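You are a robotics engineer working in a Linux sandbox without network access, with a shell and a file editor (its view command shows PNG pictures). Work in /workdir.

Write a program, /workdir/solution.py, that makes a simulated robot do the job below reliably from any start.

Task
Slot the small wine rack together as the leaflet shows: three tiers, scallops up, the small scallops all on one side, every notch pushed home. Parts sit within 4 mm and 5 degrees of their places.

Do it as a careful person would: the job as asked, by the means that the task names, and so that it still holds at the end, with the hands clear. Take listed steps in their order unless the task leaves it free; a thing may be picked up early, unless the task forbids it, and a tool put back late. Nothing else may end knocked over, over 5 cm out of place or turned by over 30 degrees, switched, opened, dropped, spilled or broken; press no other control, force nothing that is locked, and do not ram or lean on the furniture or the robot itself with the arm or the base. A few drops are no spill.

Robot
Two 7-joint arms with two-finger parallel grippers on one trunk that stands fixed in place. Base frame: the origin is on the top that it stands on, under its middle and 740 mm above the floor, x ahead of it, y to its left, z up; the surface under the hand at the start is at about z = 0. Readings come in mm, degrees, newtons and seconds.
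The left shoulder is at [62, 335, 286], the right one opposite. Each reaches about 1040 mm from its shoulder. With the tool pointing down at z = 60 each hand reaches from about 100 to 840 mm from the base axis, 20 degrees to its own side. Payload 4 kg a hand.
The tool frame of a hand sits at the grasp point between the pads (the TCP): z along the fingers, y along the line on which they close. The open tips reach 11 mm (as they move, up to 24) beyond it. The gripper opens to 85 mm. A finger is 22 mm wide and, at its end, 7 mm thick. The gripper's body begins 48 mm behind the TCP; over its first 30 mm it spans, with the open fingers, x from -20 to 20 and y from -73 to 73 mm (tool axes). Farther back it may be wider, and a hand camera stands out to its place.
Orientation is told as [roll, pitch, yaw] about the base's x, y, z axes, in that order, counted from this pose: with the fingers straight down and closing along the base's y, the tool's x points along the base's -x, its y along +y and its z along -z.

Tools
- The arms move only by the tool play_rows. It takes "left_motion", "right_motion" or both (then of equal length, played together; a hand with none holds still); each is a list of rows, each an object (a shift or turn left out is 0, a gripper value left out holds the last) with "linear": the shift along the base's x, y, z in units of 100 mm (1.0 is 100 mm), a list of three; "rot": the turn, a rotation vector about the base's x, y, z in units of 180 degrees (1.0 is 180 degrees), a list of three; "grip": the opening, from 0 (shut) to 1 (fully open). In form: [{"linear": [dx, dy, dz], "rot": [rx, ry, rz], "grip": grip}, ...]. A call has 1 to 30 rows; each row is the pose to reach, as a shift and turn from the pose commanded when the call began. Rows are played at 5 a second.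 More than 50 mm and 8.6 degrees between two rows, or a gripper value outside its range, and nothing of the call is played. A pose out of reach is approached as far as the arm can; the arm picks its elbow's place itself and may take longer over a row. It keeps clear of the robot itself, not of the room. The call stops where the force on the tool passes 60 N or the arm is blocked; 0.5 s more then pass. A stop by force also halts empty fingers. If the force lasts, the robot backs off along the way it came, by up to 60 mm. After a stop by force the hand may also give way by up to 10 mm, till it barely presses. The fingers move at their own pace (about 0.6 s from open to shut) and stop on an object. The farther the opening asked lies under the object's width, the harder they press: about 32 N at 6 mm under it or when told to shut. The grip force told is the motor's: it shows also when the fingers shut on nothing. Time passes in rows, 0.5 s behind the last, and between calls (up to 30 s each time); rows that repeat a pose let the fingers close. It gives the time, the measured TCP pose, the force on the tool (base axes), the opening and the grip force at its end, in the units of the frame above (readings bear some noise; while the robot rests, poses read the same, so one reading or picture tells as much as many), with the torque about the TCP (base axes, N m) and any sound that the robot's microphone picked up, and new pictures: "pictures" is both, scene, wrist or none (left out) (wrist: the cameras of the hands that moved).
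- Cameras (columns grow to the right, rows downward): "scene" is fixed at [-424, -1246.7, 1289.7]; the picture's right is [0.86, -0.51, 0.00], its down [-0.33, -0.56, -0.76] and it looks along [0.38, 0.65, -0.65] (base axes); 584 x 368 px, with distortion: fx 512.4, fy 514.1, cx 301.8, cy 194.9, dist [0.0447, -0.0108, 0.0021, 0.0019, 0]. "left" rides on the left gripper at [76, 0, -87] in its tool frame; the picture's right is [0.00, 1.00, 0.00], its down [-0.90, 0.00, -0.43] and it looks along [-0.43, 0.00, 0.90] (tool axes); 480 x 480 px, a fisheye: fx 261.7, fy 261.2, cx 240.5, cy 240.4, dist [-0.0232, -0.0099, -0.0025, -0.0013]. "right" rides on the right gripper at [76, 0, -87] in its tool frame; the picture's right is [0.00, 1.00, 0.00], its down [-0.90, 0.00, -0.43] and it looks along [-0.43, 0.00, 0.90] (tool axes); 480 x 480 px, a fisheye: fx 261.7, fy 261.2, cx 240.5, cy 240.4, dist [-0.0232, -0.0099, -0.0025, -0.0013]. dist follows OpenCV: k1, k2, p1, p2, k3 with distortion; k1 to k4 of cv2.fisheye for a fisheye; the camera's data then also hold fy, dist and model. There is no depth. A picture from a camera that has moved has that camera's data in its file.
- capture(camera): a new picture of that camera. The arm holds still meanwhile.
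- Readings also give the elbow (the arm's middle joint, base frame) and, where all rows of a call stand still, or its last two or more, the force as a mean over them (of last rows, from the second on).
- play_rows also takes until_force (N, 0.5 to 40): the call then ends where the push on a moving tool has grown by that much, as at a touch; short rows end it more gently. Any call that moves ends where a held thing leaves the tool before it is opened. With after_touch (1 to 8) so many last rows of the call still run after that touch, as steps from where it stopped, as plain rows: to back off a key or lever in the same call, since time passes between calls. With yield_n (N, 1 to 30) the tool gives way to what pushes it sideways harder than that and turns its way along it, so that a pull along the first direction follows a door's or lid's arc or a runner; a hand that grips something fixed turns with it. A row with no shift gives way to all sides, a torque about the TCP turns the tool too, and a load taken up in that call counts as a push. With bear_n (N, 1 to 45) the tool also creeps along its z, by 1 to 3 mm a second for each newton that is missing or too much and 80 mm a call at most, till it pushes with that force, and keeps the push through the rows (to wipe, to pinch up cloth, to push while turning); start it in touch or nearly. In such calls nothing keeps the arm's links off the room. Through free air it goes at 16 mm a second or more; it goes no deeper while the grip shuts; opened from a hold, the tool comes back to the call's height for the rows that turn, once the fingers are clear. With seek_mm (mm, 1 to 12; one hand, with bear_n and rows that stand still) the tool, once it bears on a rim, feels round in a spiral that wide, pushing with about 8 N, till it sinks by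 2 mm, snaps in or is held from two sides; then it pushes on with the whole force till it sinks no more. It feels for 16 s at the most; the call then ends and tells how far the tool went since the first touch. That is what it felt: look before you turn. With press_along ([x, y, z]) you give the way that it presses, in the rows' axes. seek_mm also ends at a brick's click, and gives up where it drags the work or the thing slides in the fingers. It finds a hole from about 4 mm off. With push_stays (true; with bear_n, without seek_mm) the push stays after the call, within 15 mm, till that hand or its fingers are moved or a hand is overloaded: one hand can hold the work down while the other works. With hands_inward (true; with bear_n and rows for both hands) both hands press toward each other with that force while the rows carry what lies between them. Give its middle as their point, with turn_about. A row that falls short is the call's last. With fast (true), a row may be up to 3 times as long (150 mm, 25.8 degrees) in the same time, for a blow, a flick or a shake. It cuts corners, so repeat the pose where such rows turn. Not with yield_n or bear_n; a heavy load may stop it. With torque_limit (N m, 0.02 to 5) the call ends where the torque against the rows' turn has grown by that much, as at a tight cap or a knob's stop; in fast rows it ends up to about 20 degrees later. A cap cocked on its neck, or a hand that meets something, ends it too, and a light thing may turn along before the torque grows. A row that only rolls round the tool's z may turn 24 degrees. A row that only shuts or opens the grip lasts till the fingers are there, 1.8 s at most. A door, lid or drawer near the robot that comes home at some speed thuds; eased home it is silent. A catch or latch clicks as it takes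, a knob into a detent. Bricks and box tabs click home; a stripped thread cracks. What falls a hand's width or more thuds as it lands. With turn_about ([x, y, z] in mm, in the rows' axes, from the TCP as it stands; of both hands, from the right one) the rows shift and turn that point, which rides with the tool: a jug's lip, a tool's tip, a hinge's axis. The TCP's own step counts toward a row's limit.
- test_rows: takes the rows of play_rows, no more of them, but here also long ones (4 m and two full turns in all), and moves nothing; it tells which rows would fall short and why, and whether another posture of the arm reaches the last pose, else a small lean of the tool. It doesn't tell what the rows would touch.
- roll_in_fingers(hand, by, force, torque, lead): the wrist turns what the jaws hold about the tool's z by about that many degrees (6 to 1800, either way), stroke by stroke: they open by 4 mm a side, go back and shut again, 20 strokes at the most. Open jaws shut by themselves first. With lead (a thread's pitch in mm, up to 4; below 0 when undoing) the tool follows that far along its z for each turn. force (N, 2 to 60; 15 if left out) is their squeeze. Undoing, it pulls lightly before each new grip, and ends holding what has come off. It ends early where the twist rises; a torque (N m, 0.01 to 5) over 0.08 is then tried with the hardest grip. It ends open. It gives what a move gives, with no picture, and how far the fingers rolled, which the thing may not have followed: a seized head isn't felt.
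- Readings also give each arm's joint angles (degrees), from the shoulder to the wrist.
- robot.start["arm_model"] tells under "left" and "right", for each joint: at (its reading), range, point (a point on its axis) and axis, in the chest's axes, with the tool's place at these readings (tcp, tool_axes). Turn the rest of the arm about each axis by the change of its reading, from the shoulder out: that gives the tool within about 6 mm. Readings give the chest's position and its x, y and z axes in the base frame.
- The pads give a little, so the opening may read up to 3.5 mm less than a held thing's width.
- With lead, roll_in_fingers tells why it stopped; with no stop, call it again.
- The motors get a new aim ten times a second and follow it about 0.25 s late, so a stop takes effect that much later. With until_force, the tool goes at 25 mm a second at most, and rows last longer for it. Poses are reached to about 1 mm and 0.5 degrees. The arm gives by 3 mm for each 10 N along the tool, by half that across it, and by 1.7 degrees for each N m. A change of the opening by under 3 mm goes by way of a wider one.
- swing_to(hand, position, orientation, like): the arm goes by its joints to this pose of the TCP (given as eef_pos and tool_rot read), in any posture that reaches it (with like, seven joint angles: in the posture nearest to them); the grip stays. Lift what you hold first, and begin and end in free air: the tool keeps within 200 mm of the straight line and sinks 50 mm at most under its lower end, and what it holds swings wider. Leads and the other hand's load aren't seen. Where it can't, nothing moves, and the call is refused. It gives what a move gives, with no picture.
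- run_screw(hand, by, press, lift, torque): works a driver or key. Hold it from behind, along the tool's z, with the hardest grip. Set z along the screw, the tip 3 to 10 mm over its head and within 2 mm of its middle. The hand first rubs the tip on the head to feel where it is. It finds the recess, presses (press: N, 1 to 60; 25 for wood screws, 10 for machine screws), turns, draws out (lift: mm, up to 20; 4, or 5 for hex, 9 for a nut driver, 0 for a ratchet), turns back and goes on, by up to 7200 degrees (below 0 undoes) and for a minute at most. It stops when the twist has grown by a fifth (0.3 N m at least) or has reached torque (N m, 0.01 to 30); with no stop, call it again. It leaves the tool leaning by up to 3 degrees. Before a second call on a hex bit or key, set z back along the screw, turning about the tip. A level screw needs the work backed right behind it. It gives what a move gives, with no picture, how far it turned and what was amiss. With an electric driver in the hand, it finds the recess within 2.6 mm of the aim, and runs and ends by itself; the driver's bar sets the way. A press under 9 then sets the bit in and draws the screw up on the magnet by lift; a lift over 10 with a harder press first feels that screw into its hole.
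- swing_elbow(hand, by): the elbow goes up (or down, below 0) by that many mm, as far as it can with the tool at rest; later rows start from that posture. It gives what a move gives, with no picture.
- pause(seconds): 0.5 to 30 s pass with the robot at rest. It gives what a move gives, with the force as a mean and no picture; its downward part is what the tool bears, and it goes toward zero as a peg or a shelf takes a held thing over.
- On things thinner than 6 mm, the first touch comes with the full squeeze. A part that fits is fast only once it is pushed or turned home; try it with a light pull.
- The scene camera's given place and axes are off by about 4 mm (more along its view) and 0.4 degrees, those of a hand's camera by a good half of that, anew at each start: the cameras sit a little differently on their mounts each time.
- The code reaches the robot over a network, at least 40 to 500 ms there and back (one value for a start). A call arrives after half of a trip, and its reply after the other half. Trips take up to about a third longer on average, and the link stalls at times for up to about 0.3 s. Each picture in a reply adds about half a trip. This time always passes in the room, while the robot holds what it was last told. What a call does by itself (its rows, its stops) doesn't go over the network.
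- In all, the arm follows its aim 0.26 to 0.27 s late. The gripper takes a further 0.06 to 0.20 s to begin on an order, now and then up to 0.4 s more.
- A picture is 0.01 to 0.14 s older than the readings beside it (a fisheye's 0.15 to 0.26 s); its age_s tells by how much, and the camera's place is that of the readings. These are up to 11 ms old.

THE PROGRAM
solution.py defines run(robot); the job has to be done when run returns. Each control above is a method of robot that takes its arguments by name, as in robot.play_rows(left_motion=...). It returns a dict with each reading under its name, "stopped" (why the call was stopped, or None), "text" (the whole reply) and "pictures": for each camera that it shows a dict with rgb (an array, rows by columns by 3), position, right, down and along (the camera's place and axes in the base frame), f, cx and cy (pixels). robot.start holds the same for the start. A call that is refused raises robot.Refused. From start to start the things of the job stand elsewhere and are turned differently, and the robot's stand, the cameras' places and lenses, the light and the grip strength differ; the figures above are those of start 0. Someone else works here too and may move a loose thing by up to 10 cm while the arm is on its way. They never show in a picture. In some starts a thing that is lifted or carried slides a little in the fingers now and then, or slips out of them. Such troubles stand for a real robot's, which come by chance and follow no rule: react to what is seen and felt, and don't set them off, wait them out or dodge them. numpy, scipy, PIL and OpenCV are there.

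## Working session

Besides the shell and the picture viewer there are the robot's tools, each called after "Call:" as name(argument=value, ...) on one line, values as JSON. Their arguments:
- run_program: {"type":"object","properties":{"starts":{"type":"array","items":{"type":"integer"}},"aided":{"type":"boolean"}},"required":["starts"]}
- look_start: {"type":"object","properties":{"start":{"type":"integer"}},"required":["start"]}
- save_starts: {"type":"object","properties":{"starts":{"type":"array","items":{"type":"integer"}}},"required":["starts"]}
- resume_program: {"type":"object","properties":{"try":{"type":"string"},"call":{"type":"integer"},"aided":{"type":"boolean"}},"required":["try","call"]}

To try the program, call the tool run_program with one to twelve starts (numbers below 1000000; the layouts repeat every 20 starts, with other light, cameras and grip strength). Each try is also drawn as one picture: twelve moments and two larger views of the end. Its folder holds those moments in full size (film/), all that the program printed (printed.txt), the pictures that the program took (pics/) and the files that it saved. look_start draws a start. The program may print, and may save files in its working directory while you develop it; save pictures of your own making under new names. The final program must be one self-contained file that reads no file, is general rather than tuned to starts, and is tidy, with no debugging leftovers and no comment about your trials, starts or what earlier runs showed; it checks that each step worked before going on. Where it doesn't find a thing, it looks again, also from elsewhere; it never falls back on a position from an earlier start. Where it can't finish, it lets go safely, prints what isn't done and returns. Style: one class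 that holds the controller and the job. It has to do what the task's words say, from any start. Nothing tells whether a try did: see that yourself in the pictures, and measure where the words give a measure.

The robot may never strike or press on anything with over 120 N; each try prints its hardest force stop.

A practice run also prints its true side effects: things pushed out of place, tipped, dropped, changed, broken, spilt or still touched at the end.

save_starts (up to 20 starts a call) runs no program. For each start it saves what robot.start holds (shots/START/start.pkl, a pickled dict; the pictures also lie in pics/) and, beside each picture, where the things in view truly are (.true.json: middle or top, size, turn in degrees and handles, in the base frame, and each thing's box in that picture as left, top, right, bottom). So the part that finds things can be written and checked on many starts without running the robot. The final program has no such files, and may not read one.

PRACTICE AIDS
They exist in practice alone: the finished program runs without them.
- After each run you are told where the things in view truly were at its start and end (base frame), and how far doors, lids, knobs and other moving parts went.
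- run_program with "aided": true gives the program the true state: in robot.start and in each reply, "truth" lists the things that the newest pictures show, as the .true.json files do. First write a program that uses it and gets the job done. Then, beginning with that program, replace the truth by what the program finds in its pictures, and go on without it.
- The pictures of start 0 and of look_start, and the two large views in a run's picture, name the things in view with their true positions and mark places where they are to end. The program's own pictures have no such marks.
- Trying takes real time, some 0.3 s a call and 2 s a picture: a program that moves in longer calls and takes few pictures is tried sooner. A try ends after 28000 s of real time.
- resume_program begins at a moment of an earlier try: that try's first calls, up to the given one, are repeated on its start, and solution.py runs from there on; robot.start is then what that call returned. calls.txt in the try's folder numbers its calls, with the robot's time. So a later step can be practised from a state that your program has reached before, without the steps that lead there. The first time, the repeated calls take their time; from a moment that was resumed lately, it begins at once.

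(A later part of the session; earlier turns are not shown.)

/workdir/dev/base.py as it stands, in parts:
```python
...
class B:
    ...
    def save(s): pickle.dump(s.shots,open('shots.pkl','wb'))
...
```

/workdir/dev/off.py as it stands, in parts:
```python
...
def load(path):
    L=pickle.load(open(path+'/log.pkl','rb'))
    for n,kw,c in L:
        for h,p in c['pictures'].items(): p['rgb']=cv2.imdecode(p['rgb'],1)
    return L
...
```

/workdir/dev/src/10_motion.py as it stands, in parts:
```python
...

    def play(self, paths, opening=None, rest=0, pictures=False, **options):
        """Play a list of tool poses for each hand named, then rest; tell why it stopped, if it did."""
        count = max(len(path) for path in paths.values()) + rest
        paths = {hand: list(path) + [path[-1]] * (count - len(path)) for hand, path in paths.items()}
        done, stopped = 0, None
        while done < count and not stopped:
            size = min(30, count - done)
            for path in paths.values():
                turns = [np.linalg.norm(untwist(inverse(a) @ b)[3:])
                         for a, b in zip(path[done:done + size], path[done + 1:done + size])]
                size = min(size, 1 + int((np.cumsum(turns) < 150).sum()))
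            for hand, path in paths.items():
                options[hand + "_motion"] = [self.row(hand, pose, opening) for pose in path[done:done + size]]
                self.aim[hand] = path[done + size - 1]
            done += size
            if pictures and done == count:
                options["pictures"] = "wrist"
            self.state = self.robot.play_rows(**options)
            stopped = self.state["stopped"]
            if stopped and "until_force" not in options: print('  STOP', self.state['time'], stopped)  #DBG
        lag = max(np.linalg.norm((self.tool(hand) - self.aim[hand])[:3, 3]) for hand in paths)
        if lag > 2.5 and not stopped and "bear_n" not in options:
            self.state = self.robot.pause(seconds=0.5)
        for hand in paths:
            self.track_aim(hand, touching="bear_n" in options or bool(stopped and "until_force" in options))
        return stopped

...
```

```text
survey 375.3 12 [('b', 245, 443), ('n', 280, 386)] 0.8
MOVE 375.3 neck left [280.1 385.9] -> [231.9  -9.3 216. ] slot hold [ 0.  44.2] -15 7.9
  pick 385.2 [ 0.3 -0.7 -0.2] 0.82 surprise 213
  calib -0.4 0.77 [-0.  -0.1 -0.  -0.   0.  -0. ] -0.1
  held [-0.1 -0.   0.1  0.   0.5 -0.1] 0.78 68 w 18.1
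  held [-0.  -0.   0.1  0.   0.5 -0.1] 0.81 68 w 18.1
  seat [(array([ 0.6, -0.9,  0. , -0.2]), 0.74, 144), (array([-0.1, -0.3,  0. ,  0. ]), 0.94, 77)] span 223.27
  down 400.6 [-0.  -0.2 -0.1] [-0.   0.2 -0.3  0.1 -0.1 -0. ] [0.6, 0.1, 0.6]
  bear [ 0.5  0.2 -0.3  0.2 -0.1  0. ] [-0.3, 1.5, 10.9] [0.1, 0.05, -0.01]
  held [-0.1 -0.   0.1  0.   0.5 -0.1] 0.72 68 w 18.1
  misfit 404.9 [0.4 0.3 0.5]
MOVE 408.6 bottle left [244.9 443.2] -> [388.9  -9.5 216. ] slot hold [ 0.  34.2] -15 7.7
  pick 413.0 [-0.8 -0.3  0.2] 0.78 surprise 0
  calib 0.5 0.68 [-0.2 -0.   0.1 -0.   0.  -0. ] -0.08
  held [-0.2 -0.1  0.2 -0.1  0.5 -0.1] 0.79 52 w 18.3
  held [-0.2 -0.1  0.2 -0.   0.5 -0.1] 0.79 52 w 18.3
  seat [(array([0.5, 0. , 0. , 0.1]), 0.66, 76), (array([ 0. , -0.2, -0. , -0. ]), 0.75, 53)] span 223.8
  down 431.8 [0.4 0.2 0.1] [-0.1 -0.2 -0.1  0.1 -0.   0.2] [-1.9, 1.4, 1.2]
  bear [ 0.6 -0.1 -0.5  0.2 -0.   0.3] [-1.3, 1.4, 10.4] [0.11, 0.02, -0.03]
  held [-0.2 -0.1  0.2 -0.   0.5 -0. ] 0.73 52 w 18.3
  misfit 436.2 [0.1 0.6 0.5]
done 446.2

start 36: the program ran to its end; ended at 503 s after 254 calls; force stops 0; side effects: none; picture: runs/010_start36/film.png
truly, at the start (base frame, mm): low foot middle [281.0, 304.0, 17.0], turned -12.0 degrees; low foot middle [259.0, 142.0, 17.0], turned 176.0 degrees; neck rail middle [255.0, 392.0, 22.0], turned -1.0 degrees; bottle rail middle [320.0, 435.0, 22.0], turned 0.0 degrees; tall side middle [201.0, 75.0, 51.0], turned 5.0 degrees; tall side middle [181.0, -112.0, 51.0], turned -2.0 degrees; neck rail middle [315.0, 480.0, 22.0], turned -5.0 degrees; bottle rail middle [340.0, 579.0, 22.0], turned -5.0 degrees; tall side middle [251.0, -53.0, 51.0], turned 11.0 degrees; tall side middle [308.0, -192.0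, 51.0], turned 17.0 degrees; neck rail middle [334.0, 717.0, 22.0], turned 8.0 degrees; bottle rail middle [336.0, 638.0, 22.0], turned 1.0 degrees; leaflet middle [585.0, 225.0, 133.0], turned -93.0 degrees
truly, at the end (base frame, mm): low foot middle [433.0, 248.0, 17.0], turned 90.0 degrees; low foot middle [209.0, 250.0, 17.0], turned 90.0 degrees; neck rail middle [321.0, 327.0, 34.0], turned -1.0 degrees; bottle rail middle [320.0, 171.0, 34.0], turned -1.0 degrees; tall side middle [433.0, 248.0, 85.0], turned -90.0 degrees; tall side middle [433.0, 248.0, 187.0], turned -91.0 degrees; neck rail middle [321.0, 327.0, 136.0], turned -1.0 degrees; bottle rail middle [320.0, 172.0, 136.0], turned -1.0 degrees; tall side middle [209.0, 251.0, 85.0], turned 90.0 degrees; tall side middle [209.0, 251.0, 187.0], turned 90.0 degrees; neck rail middle [321.0, 328.0, 238.0], turned -1.0 degrees; bottle rail middle [320.0, 171.0, 238.0], turned -1.0 degrees; hanging loop middle [360.0, -520.0, 27.0], turned -90.0 degrees; candle sleeve middle [288.0, -587.0, 29.0], turned -90.0 degrees; candle sleeve middle [222.0, -554.0, 29.0], turned -90.0 degrees; brass crown middle [380.0, -600.0, 12.0], turned -90.0 degrees
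([ 1.1,  0.1, -0. ,  0. ]), 0.89, 225)] span 155.54
  down 388.7 [-0.8 -0.3 -0.3] [-1.1 -0.  -0.2 -0.1  0.1 -0.3] [0.5, -0.2, -1.1]
  bear [-0.8  0.5 -0.5 -0.  -0.1 -0.3] [-2.2, 1.2, 10.3] [-0.07, 0.14, 0.01]
  held [-0.2  0.   0.4 -0.   0.1 -0.1] 0.66 53 w 18.0
  misfit 392.9 [0.8 0.6 0.7]
MOVE 396.4 side left [ 307.7 -192.2] -> [208.7 249.3 136. ] slot hold [ 0.  91.2] 0 6.3
  UNWIND 401.4 left [-157.9, -17.3, -98.3, 96.4, -17.2, 81.4, 61.9]
  UNWOUND 407.6 left [-42.6, 4.8, -4.6, 97.7, 0.2, 77.5, 38.1]
  pick 412.6 [-0.4 -0.1  0. ] 0.76 surprise 0
  calib -0.1 0.63 [ 0.1 -0.   0.1  0.   0.  -0. ] -0.31
  held [ 0.5  0.  -0.8 -0.  -0.2 -0.1] 0.67 54 w 18.1
  held [ 0.1  0.  -0.1 -0.  -0.1 -0.1] 0.67 54 w 18.1
  seat [(array([-0.2,  0.2, -0.2,  0.1]), 0.96, 212), (array([-0.4,  0.2, -0.1,  0.1]), 0.93, 192)] span 156.13
  down 427.7 [-0.2  0.1  0.1] [ 0.5  0.2 -0.7 -0.1  0.   0.1] [0.8, 0.0, -2.0]
  bear [ 0.3 -0.4 -1.   0.1  0.   0.1] [-1.4, -1.3, 10.7] [0.0, 0.17, -0.02]
  held [ 0.5 -0.  -0.4  0.  -0.3 -0.1] 0.7 53 w 18.1
  misfit 431.8 [0.3 0.4 0.9]
MOVE 435.1 bottle left [335.9 637.8] -> [320.6 170.7 216. ] slot hold [ 0.  33.2] 0 4.9
  pick 440.5 [-0.3 -0.2 -0. ] 0.84 surprise 0
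  calib -0.1 0.79 [-0.1 -0.   0.1  0.  -0.   0. ] -0.32
  held [ 0.9  0.  -4.3  0.   0.6 -0. ] 0.68 57 w 17.9
  held [-0.5  0.  -0.6  0.  -0.2 -0. ] 0.73 59 w 17.9
  seat [(array([-0.2, -0.6,  0.1, -0. ]), 0.65, 212), (array([ 0.4, -0. , -0. ,  0.1]), 0.58, 76)] span 222.96
  down 457.1 [ 0.4  0.4 -0. ] [ 0.9 -0.5  0.8  0.   0.5 -0. ] [-0.6, 0.4, 0.8]
  bear [ 1.7 -0.5  0.6  0.1  0.1  0.1] [-1.1, 1.3, 11.9] [0.04, 0.27, 0.06]
  held [-1.  -0.1 -0.8  0.   0.5 -0. ] 0.84 61 w 17.9
  misfit 461.1 [0.1 0.7 1. ]
MOVE 464.4 neck left [333.7 717.4] -> [320.9 327.7 216. ] slot hold [ 0.  33.2] 0 6.6
  UNWIND 467.6 left [78.4, -38.7, 73.0, 99.0, 36.9, 93.4, -7.1]
  UNWOUND 473.6 left [-37.1, 4.3, 1.2, 97.7, 0.0, 77.7, 38.4]
  pick 476.8 [ 0.2  0.2 -0. ] 0.79 surprise 0
  calib -0.1 0.67 [ 0.1 -0.  -0.   0.   0.  -0. ] -0.33
  held [ 0.1 -0.  -0.5 -0.   0.  -0. ] 0.84 51 w 17.9
  held [ 0.3 -0.  -0.8  0.  -0.3 -0. ] 0.75 53 w 17.9
  seat [(array([ 0.9,  0.6, -0.1,  0.1]), 0.64, 150), (array([-0.2, -0.2,  0. ,  0.1]), 0.45, 40)] span 224.64
  down 491.9 [ 0.2 -0.6 -0.2] [ 0.5 -0.3 -0.9 -0.  -0.3 -0.1] [-0.3, -0.9, 0.6]
  bear [ 0.6 -0.2 -1.  -0.  -0.3 -0.1] [-1.0, -2.1, 10.4] [0.02, 0.0, 0.04]
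  held [ 0.  -0.  -0.2  0.  -0.2 -0. ] 0.8 54 w 17.9
  misfit 496.0 [0.5 0.2 1.6]
done 503.0
```

```bash
cd /workdir/dev && cat > ev.py <<'EOF'
import sys,glob,re,os,numpy as np
for d in sorted(glob.glob(f'/workdir/runs/{sys.argv[1]}_*'),key=lambda d:int(d.split('start')[1])):
    f=d+'/debug.txt' if os.path.exists(d+'/debug.txt') else d+'/printed.txt'
    out=[];mv=''
    for l in open(f):
        l=l.rstrip()
        if l.startswith('MOVE'):
            mv=' '.join(l.split()[1:4])
            if 'PARK' in l: out.append('park')
        elif l.startswith('  held'):
            v=np.array(l[l.index('[')+1:l.index(']')].split(),float)
            if abs(v).max()>2.5: out.append(f'slide({mv}: {v[[0,2,4]]})')
        elif l.startswith('  misfit'):
            v=np.array(l[l.index('[')+1:l.index(']')].split(),float)
            if v[2]>5: out.append(f'stuck({mv})')
        elif l.startswith('  pick'):
            if int(l.split()[-1])>200 or float(l.split()[-3])<.6: out.append(f'pick?({mv} {l.split()[-3]} {l.split()[-1]})')
        elif l.startswith('survey'): out.append('S'+l.split()[2])
        elif l.startswith('  STOP'): out.append(f'STOP({mv} {l[7:70]})')
        elif l.split()[0] in('width','touched','PUTBACK','ROUTE','Not','done','FALLEN','RIGHT') or l.startswith('The'): out.append(l.strip()[:90])
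    print(d.split('start')[1],' | '.join(out))
EOF
python ev.py 010
```

```text
25 S12 | park | done 412.7
26 STOP( 12.0 stopped in row 10 (left hand): the arm was blocked (upper ) | S12 | done 377.6
27 S12 | park | STOP(112.0 foot left 129.0 stopped in row 17 (left hand): the held thing left the to) | PUTBACK 129.0 False [ 198.5 -110.    89.2] | S12 | slide(263.8 side right: [-0.  -5.3 -0. ]) | STOP(294.2 side right 310.4 stopped in row 2 (right hand): the held thing left the to) | PUTBACK 310.4 False [ 257.5 -328.3  132.2] | S12 | STOP(377.1 bottle right 392.4 stopped in row 10 (right hand): the held thing left the t) | PUTBACK 392.4 False [284.4 -44.3 190. ] | S12 | done 640.9
28 S12 | done 430.2
29 STOP( 6.8 stopped in row 10 (left hand): the arm was blocked (upper a) | STOP( 9.3 stopped in row 5 (left hand): the arm was blocked (upper ar) | S12 | PUTBACK 219.5 True [411.3   7.8 196.2] | STOP(199.1 side right 223.7 stopped in row 16 (right hand): the held thing left the t) | S11 | S12 | pick?(275.9 side left 0.8 2577) | S11 | S11 | pick?(358.8 side left 0.8 2708) | S11 | S11 | pick?(436.3 side left 0.79 2788) | S11 | S11 | pick?(520.7 side left 0.82 2729) | Not finished: too many surveys
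30 S12 | stuck(253.4 bottle left) | stuck(393.0 neck left) | done 434.3
31 S12 | park | done 446.4
32 S12 | park | park | slide(184.9 bottle left: [-0.5 -0.8  2.8]) | stuck(184.9 bottle left) | done 467.5
33 S12 | park | done 466.3
34 S12 | park | slide(320.7 side left: [ 0.5 -4.  -0.3]) | done 408.0
35 S12 | pick?(347.3 neck left 0.85 256) | S12 | pick?(375.3 neck left 0.82 213) | done 446.2
36 S12 | park | slide(151.4 neck left: [  0.5 -14.3  -6.3]) | PUTBACK 164.4 True [320.2 327.4 119.2] | slide(151.4 neck left: [-2.  -7.9  6.2]) | S12 | slide(236.4 side left: [-0.5 -4.6  0.3]) | stuck(300.2 neck left) | slide(435.1 bottle left: [ 0.9 -4.3  0.6]) | done 503.0
```

View /workdir/runs/010_start29/film.png

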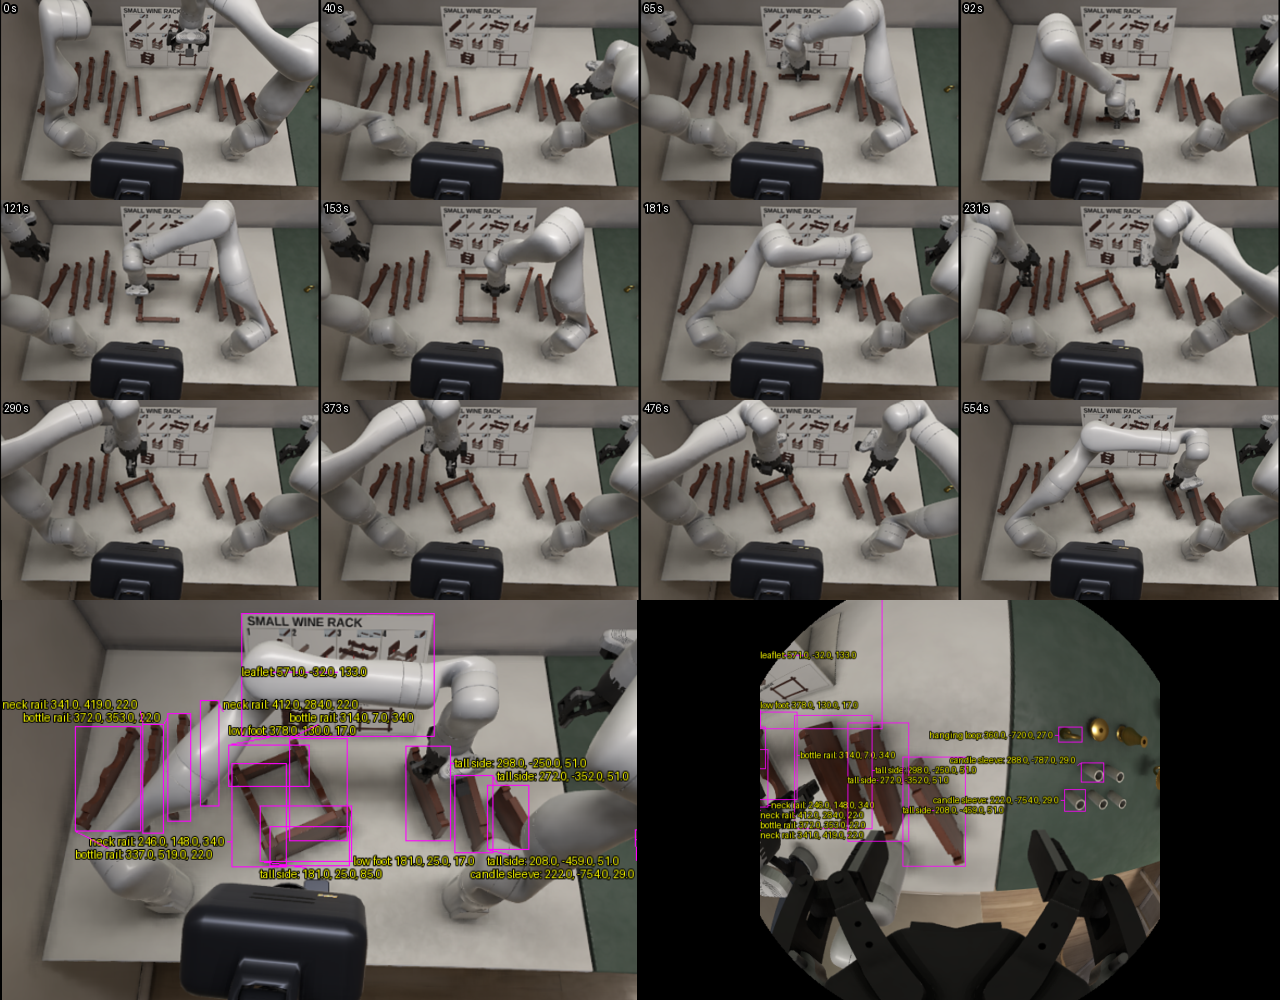

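```bash
cd /workdir/dev && awk '/MOVE 199/,/MOVE 275/' ../runs/010_start29/printed.txt | cut -c1-220; python - <<'EOF'
import pickle,numpy as np
np.set_printoptions(precision=0,suppress=True,linewidth=200)
def show(s,t0,t1,h):
    L=pickle.load(open(f'/workdir/runs/010_start{s}/log.pkl','rb'))
    print('--',s)
    for n,kw,c in L:
        if t0<=c.get('time',-1)<=t1:
            print(n,c['time'],np.array(c[h+'_eef_pos']),np.array(c[h+'_tool_rot']),'q',np.array(c[h+'_joint angles']),'elb',np.array(c[h+'_elbow']),'F',np.array(c[h+'_ft_force']),c[h+'_grip_width'],c.get('stopped') or '', [l for l in c['text'].split('\n') if 'sound' in l or 'hear' in l or 'thud' in l])
show(29,0,18,'left');show(26,0,18,'left');show(29,195,226,'right')
EOF
cat ../runs/006_start9/printed.txt | head -3;  cat ../runs/006_start6/printed.txt | head -3
```

```text
MOVE 199.1 side right [ 291.5 -285.6] -> [411.8   8.6  34. ] slot hold [ 0.  91.2] 0 5.2
  pick 207.6 [-0.2  0.1 -0.1] 0.77 surprise 0
  calib -0.3 0.6 [-0.   0.  -0.1 -0.  -0.   0. ] -0.27
  held [-0.2  0.2 -1.9 -0.2  1.7  0.1] 0.16 55 w 18.2
  PUTBACK 219.5 True [411.3   7.8 196.2]
  STOP 223.7 stopped in row 16 (right hand): the held thing left the tool; the commanded pose is now the measured one
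survey 248.8 11 [('s', 208, -459), ('s', 298, -250), ('s', 272, -352), ('b', 372, 353), ('n', 341, 419), ('n', 412, 284)] 0.8
survey 275.9 12 [('s', 298, -250), ('s', 272, -352), ('s', 207, -459), ('b', 372, 353), ('n', 412, 284), ('n', 341, 419), ('b', 337, 519)] 0.78
MOVE 275.9 side left [ 297.5 -249.6] -> [411.8   8.6  34. ] slot hold [ 0.  91.2] 0 3.8
-- 29
start 0.0 [524. 344. 296.] [0. 0. 0.] q [  35.   30.   61.   82.  -26.   83. -154.] elb [244. 214. 646.] F [ 1.  0. -1.] 85.2  []
play_rows 4.0 [279. 324. 299.] [  0.   0. -90.] q [  57.  -18.   40.  119.   12.   75. -112.] elb [ -5. 442. 684.] F [-0. -0.  1.] 85.2  []
play_rows 6.8 [265. 396. 300.] [  -0.    0. -143.] q [ 72. -34.  51. 119.  26.  85. -66.] elb [ -2. 553. 637.] F [-0.  0.  1.] 85.2 stopped in row 10 (left hand): the arm was blocked (upper arm on something outside); the commanded pose is now the measured one []
play_rows 9.3 [261. 380. 300.] [  -1.    0. -151.] q [ 71. -32.  48. 120.  24.  84. -59.] elb [ -4. 539. 645.] F [1. 0. 0.] 85.2 stopped in row 5 (left hand): the arm was blocked (upper arm on something outside); the commanded pose is now the measured one []
play_rows 12.0 [257. 206. 301.] [  0.   0. 180.] q [ 90. -16.  44. 117.  12.  75. -50.] elb [ 67. 444. 690.] F [ 0. -0. -0.] 85.2  []
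play_rows 14.6 [255.  88. 301.] [  0.   0. 180.] q [ 92.   0.  42. 108.  -0.  72. -50.] elb [ 67. 322. 706.] F [0. 0. 0.] 85.2  []
pause 15.8 [255.  88. 301.] [  0.   0. 180.] q [ 92.   0.  42. 108.  -0.  72. -50.] elb [ 65. 322. 706.] F [ 1. -0. -0.] 85.2  []
-- 26
start 0.0 [376.  11. 278.] [0. 0. 0.] q [ 42.  21.  -4.  86.   2.  73. 133.] elb [176. 235. 679.] F [-0. -0.  0.] 85.3  []
play_rows 4.9 [324.  97. 278.] [  0.   0. 146.] q [ 54.   8.  15. 104.  -2.  69.  -4.] elb [ 99. 283. 702.] F [-1. -0.  1.] 85.3  []
play_rows 9.3 [280. 171. 300.] [  0.   0. -90.] q [  61.   -5.   24.  112.    2.   72. -128.] elb [ 51. 365. 706.] F [-0. -0. -1.] 85.3  []
play_rows 12.0 [267. 237. 295.] [  -1.    0. -140.] q [ 62. -12.  30. 118.   7.  74. -75.] elb [ 27. 410. 701.] F [ 0. -0. -0.] 85.3 stopped in row 10 (left hand): the arm was blocked (upper arm on something outside); the commanded pose is now the measured one []
play_rows 14.8 [255. 170. 300.] [   0.    0. -180.] q [ 70.  -8.  27. 115.   4.  73. -45.] elb [ 46. 386. 704.] F [ 1.  0. -0.] 85.3  []
play_rows 17.3 [254.  53. 299.] [   0.    0. -180.] q [ 74.   5.  20. 103.  -2.  72. -53.] elb [ 74. 296. 703.] F [-0. -0. -1.] 85.3  []
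-- 29
play_rows 195.4 [ 330. -500.  328.] [  0.   0. 180.] q [ -5.   1.  28. 102.  -0.  77.  33.] elb [  67. -338.  709.] F [0. 0. 0.] 27.0  []
play_rows 197.5 [ 330. -500.  328.] [  0.   0. 180.] q [ -5.   1.  28. 102.  -0.  77.  33.] elb [  67. -338.  709.] F [ 0. -0. -1.] 27.0  []
play_rows 199.1 [ 330. -499.  328.] [  0.   0. 180.] q [ -5.   1.  28. 102.  -0.  77.  33.] elb [  67. -338.  709.] F [-0.  0. -1.] 27.0  []
play_rows 203.4 [ 330. -499.  328.] [  0.   0. 180.] q [ -5.   1.  28. 102.  -0.  77.  33.] elb [  67. -338.  709.] F [-1. -0.  0.] 27.0  []
play_rows 206.3 [ 294. -285.  160.] [  -0.    0. -176.] q [ 16.   4.   5. 135.  -1.  41.  -6.] elb [  92. -328.  707.] F [ 0. -0.  0.] 27.0  []
pause 207.6 [ 294. -285.  160.] [  -0.    0. -176.] q [ 16.   4.   5. 135.  -1.  41.  -6.] elb [  92. -328.  707.] F [ 1. -0.  0.] 27.0  []
play_rows 209.1 [ 292. -284.  131.] [  -0.    0. -176.] q [ 15.   8.   5. 138.  -1.  34.  -5.] elb [ 122. -316.  700.] F [ 1.  0. -0.] 27.0  []
pause 210.2 [ 292. -284.  132.] [  -0.    0. -176.] q [ 15.   8.   5. 138.  -1.  34.  -5.] elb [ 122. -316.  700.] F [-1. -0.  0.] 27.0  []
play_rows 212.8 [ 290. -286.   91.] [  -0.    0. -176.] q [ 14.  16.   4. 142.  -3.  23.  -3.] elb [ 172. -306.  693.] F [-0. -0.  0.] 27.0  []
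play_rows 214.0 [ 290. -286.   91.] [   0.    0. -176.] q [ 14.  16.   4. 142.  -3.  23.  -3.] elb [ 172. -306.  693.] F [ 0.  1. -0.] 18.2  []
play_rows 215.6 [ 292. -285.  121.] [  -0.    0. -176.] q [ 15.  10.   5. 139.  -2.  31.  -4.] elb [ 136. -318.  701.] F [-0.  0. -2.] 18.2  []
play_rows 219.5 [411.   8. 196.] [  0.   0. -90.] q [ 32.  31. -18.  88.  10.  63.  38.] elb [ 244. -219.  646.] F [-0.  0. -2.] 18.2  []
play_rows 223.7 [ 288. -288.  142.] [  -0.    2. -176.] q [ 14.   5.   5. 139.  -0.  35.  -5.] elb [  98. -325.  704.] F [-0. -0. -0.] 0.0 stopped in row 16 (right hand): the held thing left the tool; the commanded pose is now the measured one []
play_rows 225.2 [ 288. -288.  142.] [  -0.    2. -176.] q [ 14.   5.   5. 139.  -0.  35.  -5.] elb [  98. -325.  704.] F [0. 1. 1.] 26.8  []
590.0 23.0
445.6 21.0
```

```bash
cd /workdir/dev && awk '/MOVE 112/,/MOVE 1[4-9]/' ../runs/010_start27/printed.txt | cut -c1-250; awk '/MOVE 294/,/MOVE 4[1-9]/' ../runs/010_start27/printed.txt | grep -v "held \[\|calib\|seat\|bear\|down" | cut -c1-250; echo; awk '/MOVE 151/,/MOVE 2/' ../runs/010_start36/printed.txt | cut -c1-250; echo; awk '/MOVE 184/,/MOVE 2/' ../runs/010_start32/printed.txt | cut -c1-200
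```

```text
MOVE 112.0 foot left [ 321.3 -251.9] -> [ 198.3 -110.9    0. ] slot hold [ 0.  39.2] 0 5.1
  pick 117.0 [-0.5  0.3 -0. ] 0.77 surprise 0
  calib 0.5 0.73 [-0.3 -0.   0.1  0.   0.  -0. ] -0.21
  STOP 129.0 stopped in row 17 (left hand): the held thing left the tool; the commanded pose is now the measured one
  PUTBACK 129.0 False [ 198.5 -110.    89.2]
survey 159.1 12 [('s', 272, -568), ('s', 314, -455), ('s', 301, -374), ('s', 257, -328), ('b', 270, 296), ('n', 262, 202), ('b', 250, 141), ('b', 300, 58), ('n', 314, 410), ('n', 480, 255), ('f', 234, -154)] 0.8
MOVE 159.1 foot left [ 233.8 -153.7] -> [ 198.3 -110.9    0. ] slot hold [ 0. 29.] 0 2.0
MOVE 294.2 side right [ 257.1 -328.1] -> [ 422.3 -109.8   34. ] slot hold [  0.  102.2] -15 5.7
  pick 301.8 [-0.6  0.3  0.1] 0.8 surprise 0
  STOP 310.4 stopped in row 2 (right hand): the held thing left the tool; the commanded pose is now the measured one
  ASTRAY 310.4 right [229.9 165.9  16.8 -22.4  -0.1 -83.4] [-30.6, 18.4, -36.3, 131.2, 11.1, 49.5, -17.4]
  PUTBACK 310.4 False [ 257.5 -328.3  132.2]
survey 337.2 12 [('s', 301, -374), ('s', 272, -568), ('s', 253, -327), ('b', 269, 296), ('b', 250, 141), ('n', 314, 410), ('n', 480, 255)] 0.79
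MOVE 337.2 side right [ 253.2 -326.7] -> [ 422.3 -109.8   34. ] slot hold [  0.  102.2] -15 5.4
  pick 351.7 [-0.3 -0.6  0. ] 0.82 surprise 0
  misfit 373.2 [0.1 0.6 0.5]
MOVE 377.1 bottle right [250.1 140.9] -> [ 310.7 -188.9  114. ] slot hold [ 0.  33.2] 0 3.2
  pick 381.6 [ 0.2 -0.3 -0.1] 0.87 surprise 0
  STOP 392.4 stopped in row 10 (right hand): the held thing left the tool; the commanded pose is now the measured one
  ASTRAY 392.4 right [ -25.2 -144.7   28.5    0.     0.2   -0.5] [22.3, 20.0, -38.1, 110.9, 15.4, 54.0, -67.0]
  PUTBACK 392.4 False [284.4 -44.3 190. ]
survey 420.6 12 [('s', 301, -374), ('s', 272, -568), ('b', 270, 296), ('b', 257, 105), ('n', 314, 411), ('n', 480, 255)] 0.79
MOVE 420.6 bottle left [257.3 104.7] -> [ 310.7 -188.9  114. ] slot hold [ 0.  33.2] 0 2.7

MOVE 151.4 neck left [255.3 391.6] -> [320.9 327.7  12. ] slot hold [ 0.  34.2] -15 3.3
  pick 155.6 [-0.9  0.1 -0.1] 0.72 surprise 0
  calib 0.8 0.69 [-0.  0.  0.  0. -0.  0.] -0.29
  held [  0.5   0.3 -14.3  -0.1  -6.3  -0. ] 0.36 83 w 17.9
  PUTBACK 164.4 True [320.2 327.4 119.2]
  held [-2.   0.1 -7.9  0.1  6.2 -0.4] 0.8 91 w 17.9
  down 170.1 [-0.3 -0.4  0.1] [ 1.1 -0.1 -0.1  0.2 -0.1  0.1] [-0.2, 0.5, -1.3]
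  held [ 1.4 -0.  -0.3  0.  -0.3 -0.2] 0.58 91 w 17.9
  misfit 172.2 [2.7 0.2 1.5]
survey 197.2 12 [('s', 308, -192), ('s', 240, 42), ('s', 251, -53), ('s', 181, -112), ('n', 258, 392), ('b', 340, 579), ('b', 336, 638), ('n', 315, 480), ('n', 334, 717)] 0.79
MOVE 197.2 neck left [257.8 391.9] -> [320.9 327.7  12. ] slot hold [ 0.  34.2] -15 3.3
  UNWIND 207.3 right [29.7, 0.6, 63.8, 102.0, -0.5, 77.8, 34.2]
  UNWOUND 211.1 right [-14.8, 1.3, 18.0, 101.0, -0.3, 77.7, 32.9]
  pick 214.4 [ 0.2 -0.3 -0.1] 0.72 surprise 0
  calib -0.3 0.7 [-0.2 -0.1  0.1 -0.   0.  -0. ] -0.29
  held [-0.1  0.1 -0.1  0.1  0.1 -0.1] 0.85 55 w 17.7
  held [-0.1  0.  -0.1  0.1  0.1 -0.1] 0.85 55 w 17.7
  seat [(array([-1.4, -0.1, -0.1, -0.3]), 0.96, 54), (array([ 0.1,  0.7,  0. , -0.2]), 0.93, 56)] span 223.55
  down 229.3 [-0.2  0.  -0.1] [-0.5 -0.  -0.5 -0.  -0.  -0.1] [-0.1, -0.5, 2.3]
  bear [-0.5  0.1 -0.5 -0.  -0.  -0.1] [0.2, 0.1, 12.0] [-0.01, 0.2, -0.01]
  held [-0.   0.  -0.1  0.   0.1 -0.1] 0.76 55 w 17.7
  misfit 233.3 [0.5 0.2 0.5]
MOVE 236.4 side left [240.4  42.2] -> [432.7 249.   34. ] slot hold [ 0.  91.2] 0 3.4

MOVE 184.9 bottle left [425.7 332.2] -> [ 289.8 -126.    12. ] slot hold [ 0.  33.2] 0 5.3
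  pick 192.9 [-0.3 -0.1 -0. ] 0.85 surprise 0
  calib -0.2 0.83 [ 0.1 -0.  -0.   0.  -0.   0. ] -0.16
  held [ 0.3 -0.1 -0.6  0.  -0.2  0. ] 0.86 57 w 17.9
  held [-0.2 -0.1  0.8  0.   0.7  0. ] 0.87 55 w 17.9
  seat [(array([-0.1,  0.5, -0.1,  0. ]), 0.72, 155), (array([ 0. , -0.7, -0. ,  0.3]), 1.0, 5)] span 224.48
  down 209.3 [-0.  -0.3  0.2] [-0.  -0.8 11.6  0.2  0.3  0.1] [-1.5, 0.5, -0.6]
  bear [ 0.6 -1.3  6.8 -0.3  0.4 -0. ] [-0.5, 2.0, 11.1] [0.1, 0.38, 0.05]
  held [-0.5 -0.1 -0.8  0.   2.8  0. ] 0.89 56 w 17.9
  misfit 212.9 [ 0.3  1.5 12. ]
  held [-0.1 -0.1  0.3  0.   0.2 -0. ] 0.86 57 w 17.9
  seat [(array([-0. , -0.1, -0.1, -0.1]), 0.72, 163), (array([ 0. , -0. , -0. ,  0.1]), 1.0, 5)] span 224.4
  down 218.8 [-0.   0.2 -0. ] [ 0.6 -0.3 -0.1 -0.1 -0.3 -0. ] [-0.2, -0.7, 0.8]
  bear [ 0.7 -0.3 -0.2 -0.1 -0.3 -0. ] [-0.4, 3.5, 11.7] [0.14, 0.05, -0.08]
  held [ 0.  -0.1 -0.7  0.   0.  -0.2] 0.83 58 w 17.9
  misfit 222.8 [0.7 0.4 1.5]
MOVE 226.1 side left [ 231.3 -236.2] -> [418.1 -78.7  34. ] slot hold [ 0.  91.2] 0 3.0
```

```bash
cd /workdir/dev && cat > pics.py <<'EOF'
"""pics.py RUN t1 t2 ... : wrist pictures at these times, side by side"""
import sys,pickle,cv2,numpy as np
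from PIL import Image
L=pickle.load(open('/workdir/runs/'+sys.argv[1]+'/log.pkl','rb'));ims=[];t=0
want=[float(a) for a in sys.argv[2:]]
for n,kw,c in L:
    t=c.get('time',t)
    if any(abs(t-w)<.06 for w in want):
        for h,p in c['pictures'].items():
            if h=='scene': continue
            im=(255*(cv2.imdecode(p['rgb'],1)/255.)**.7).astype(np.uint8);cv2.putText(im,f'{t} {h}',(5,15),0,.5,(255,255,0));ims.append(im)
while len(ims)%3 and len(ims)>3: ims.append(0*ims[0])
Image.fromarray(np.vstack([np.hstack(ims[i:i+3]) for i in range(0,len(ims),3)])).save('/workdir/view/a.png')
EOF
python pics.py 010_start29 207.6 214.0 219.5
```

```text
(no output)
```

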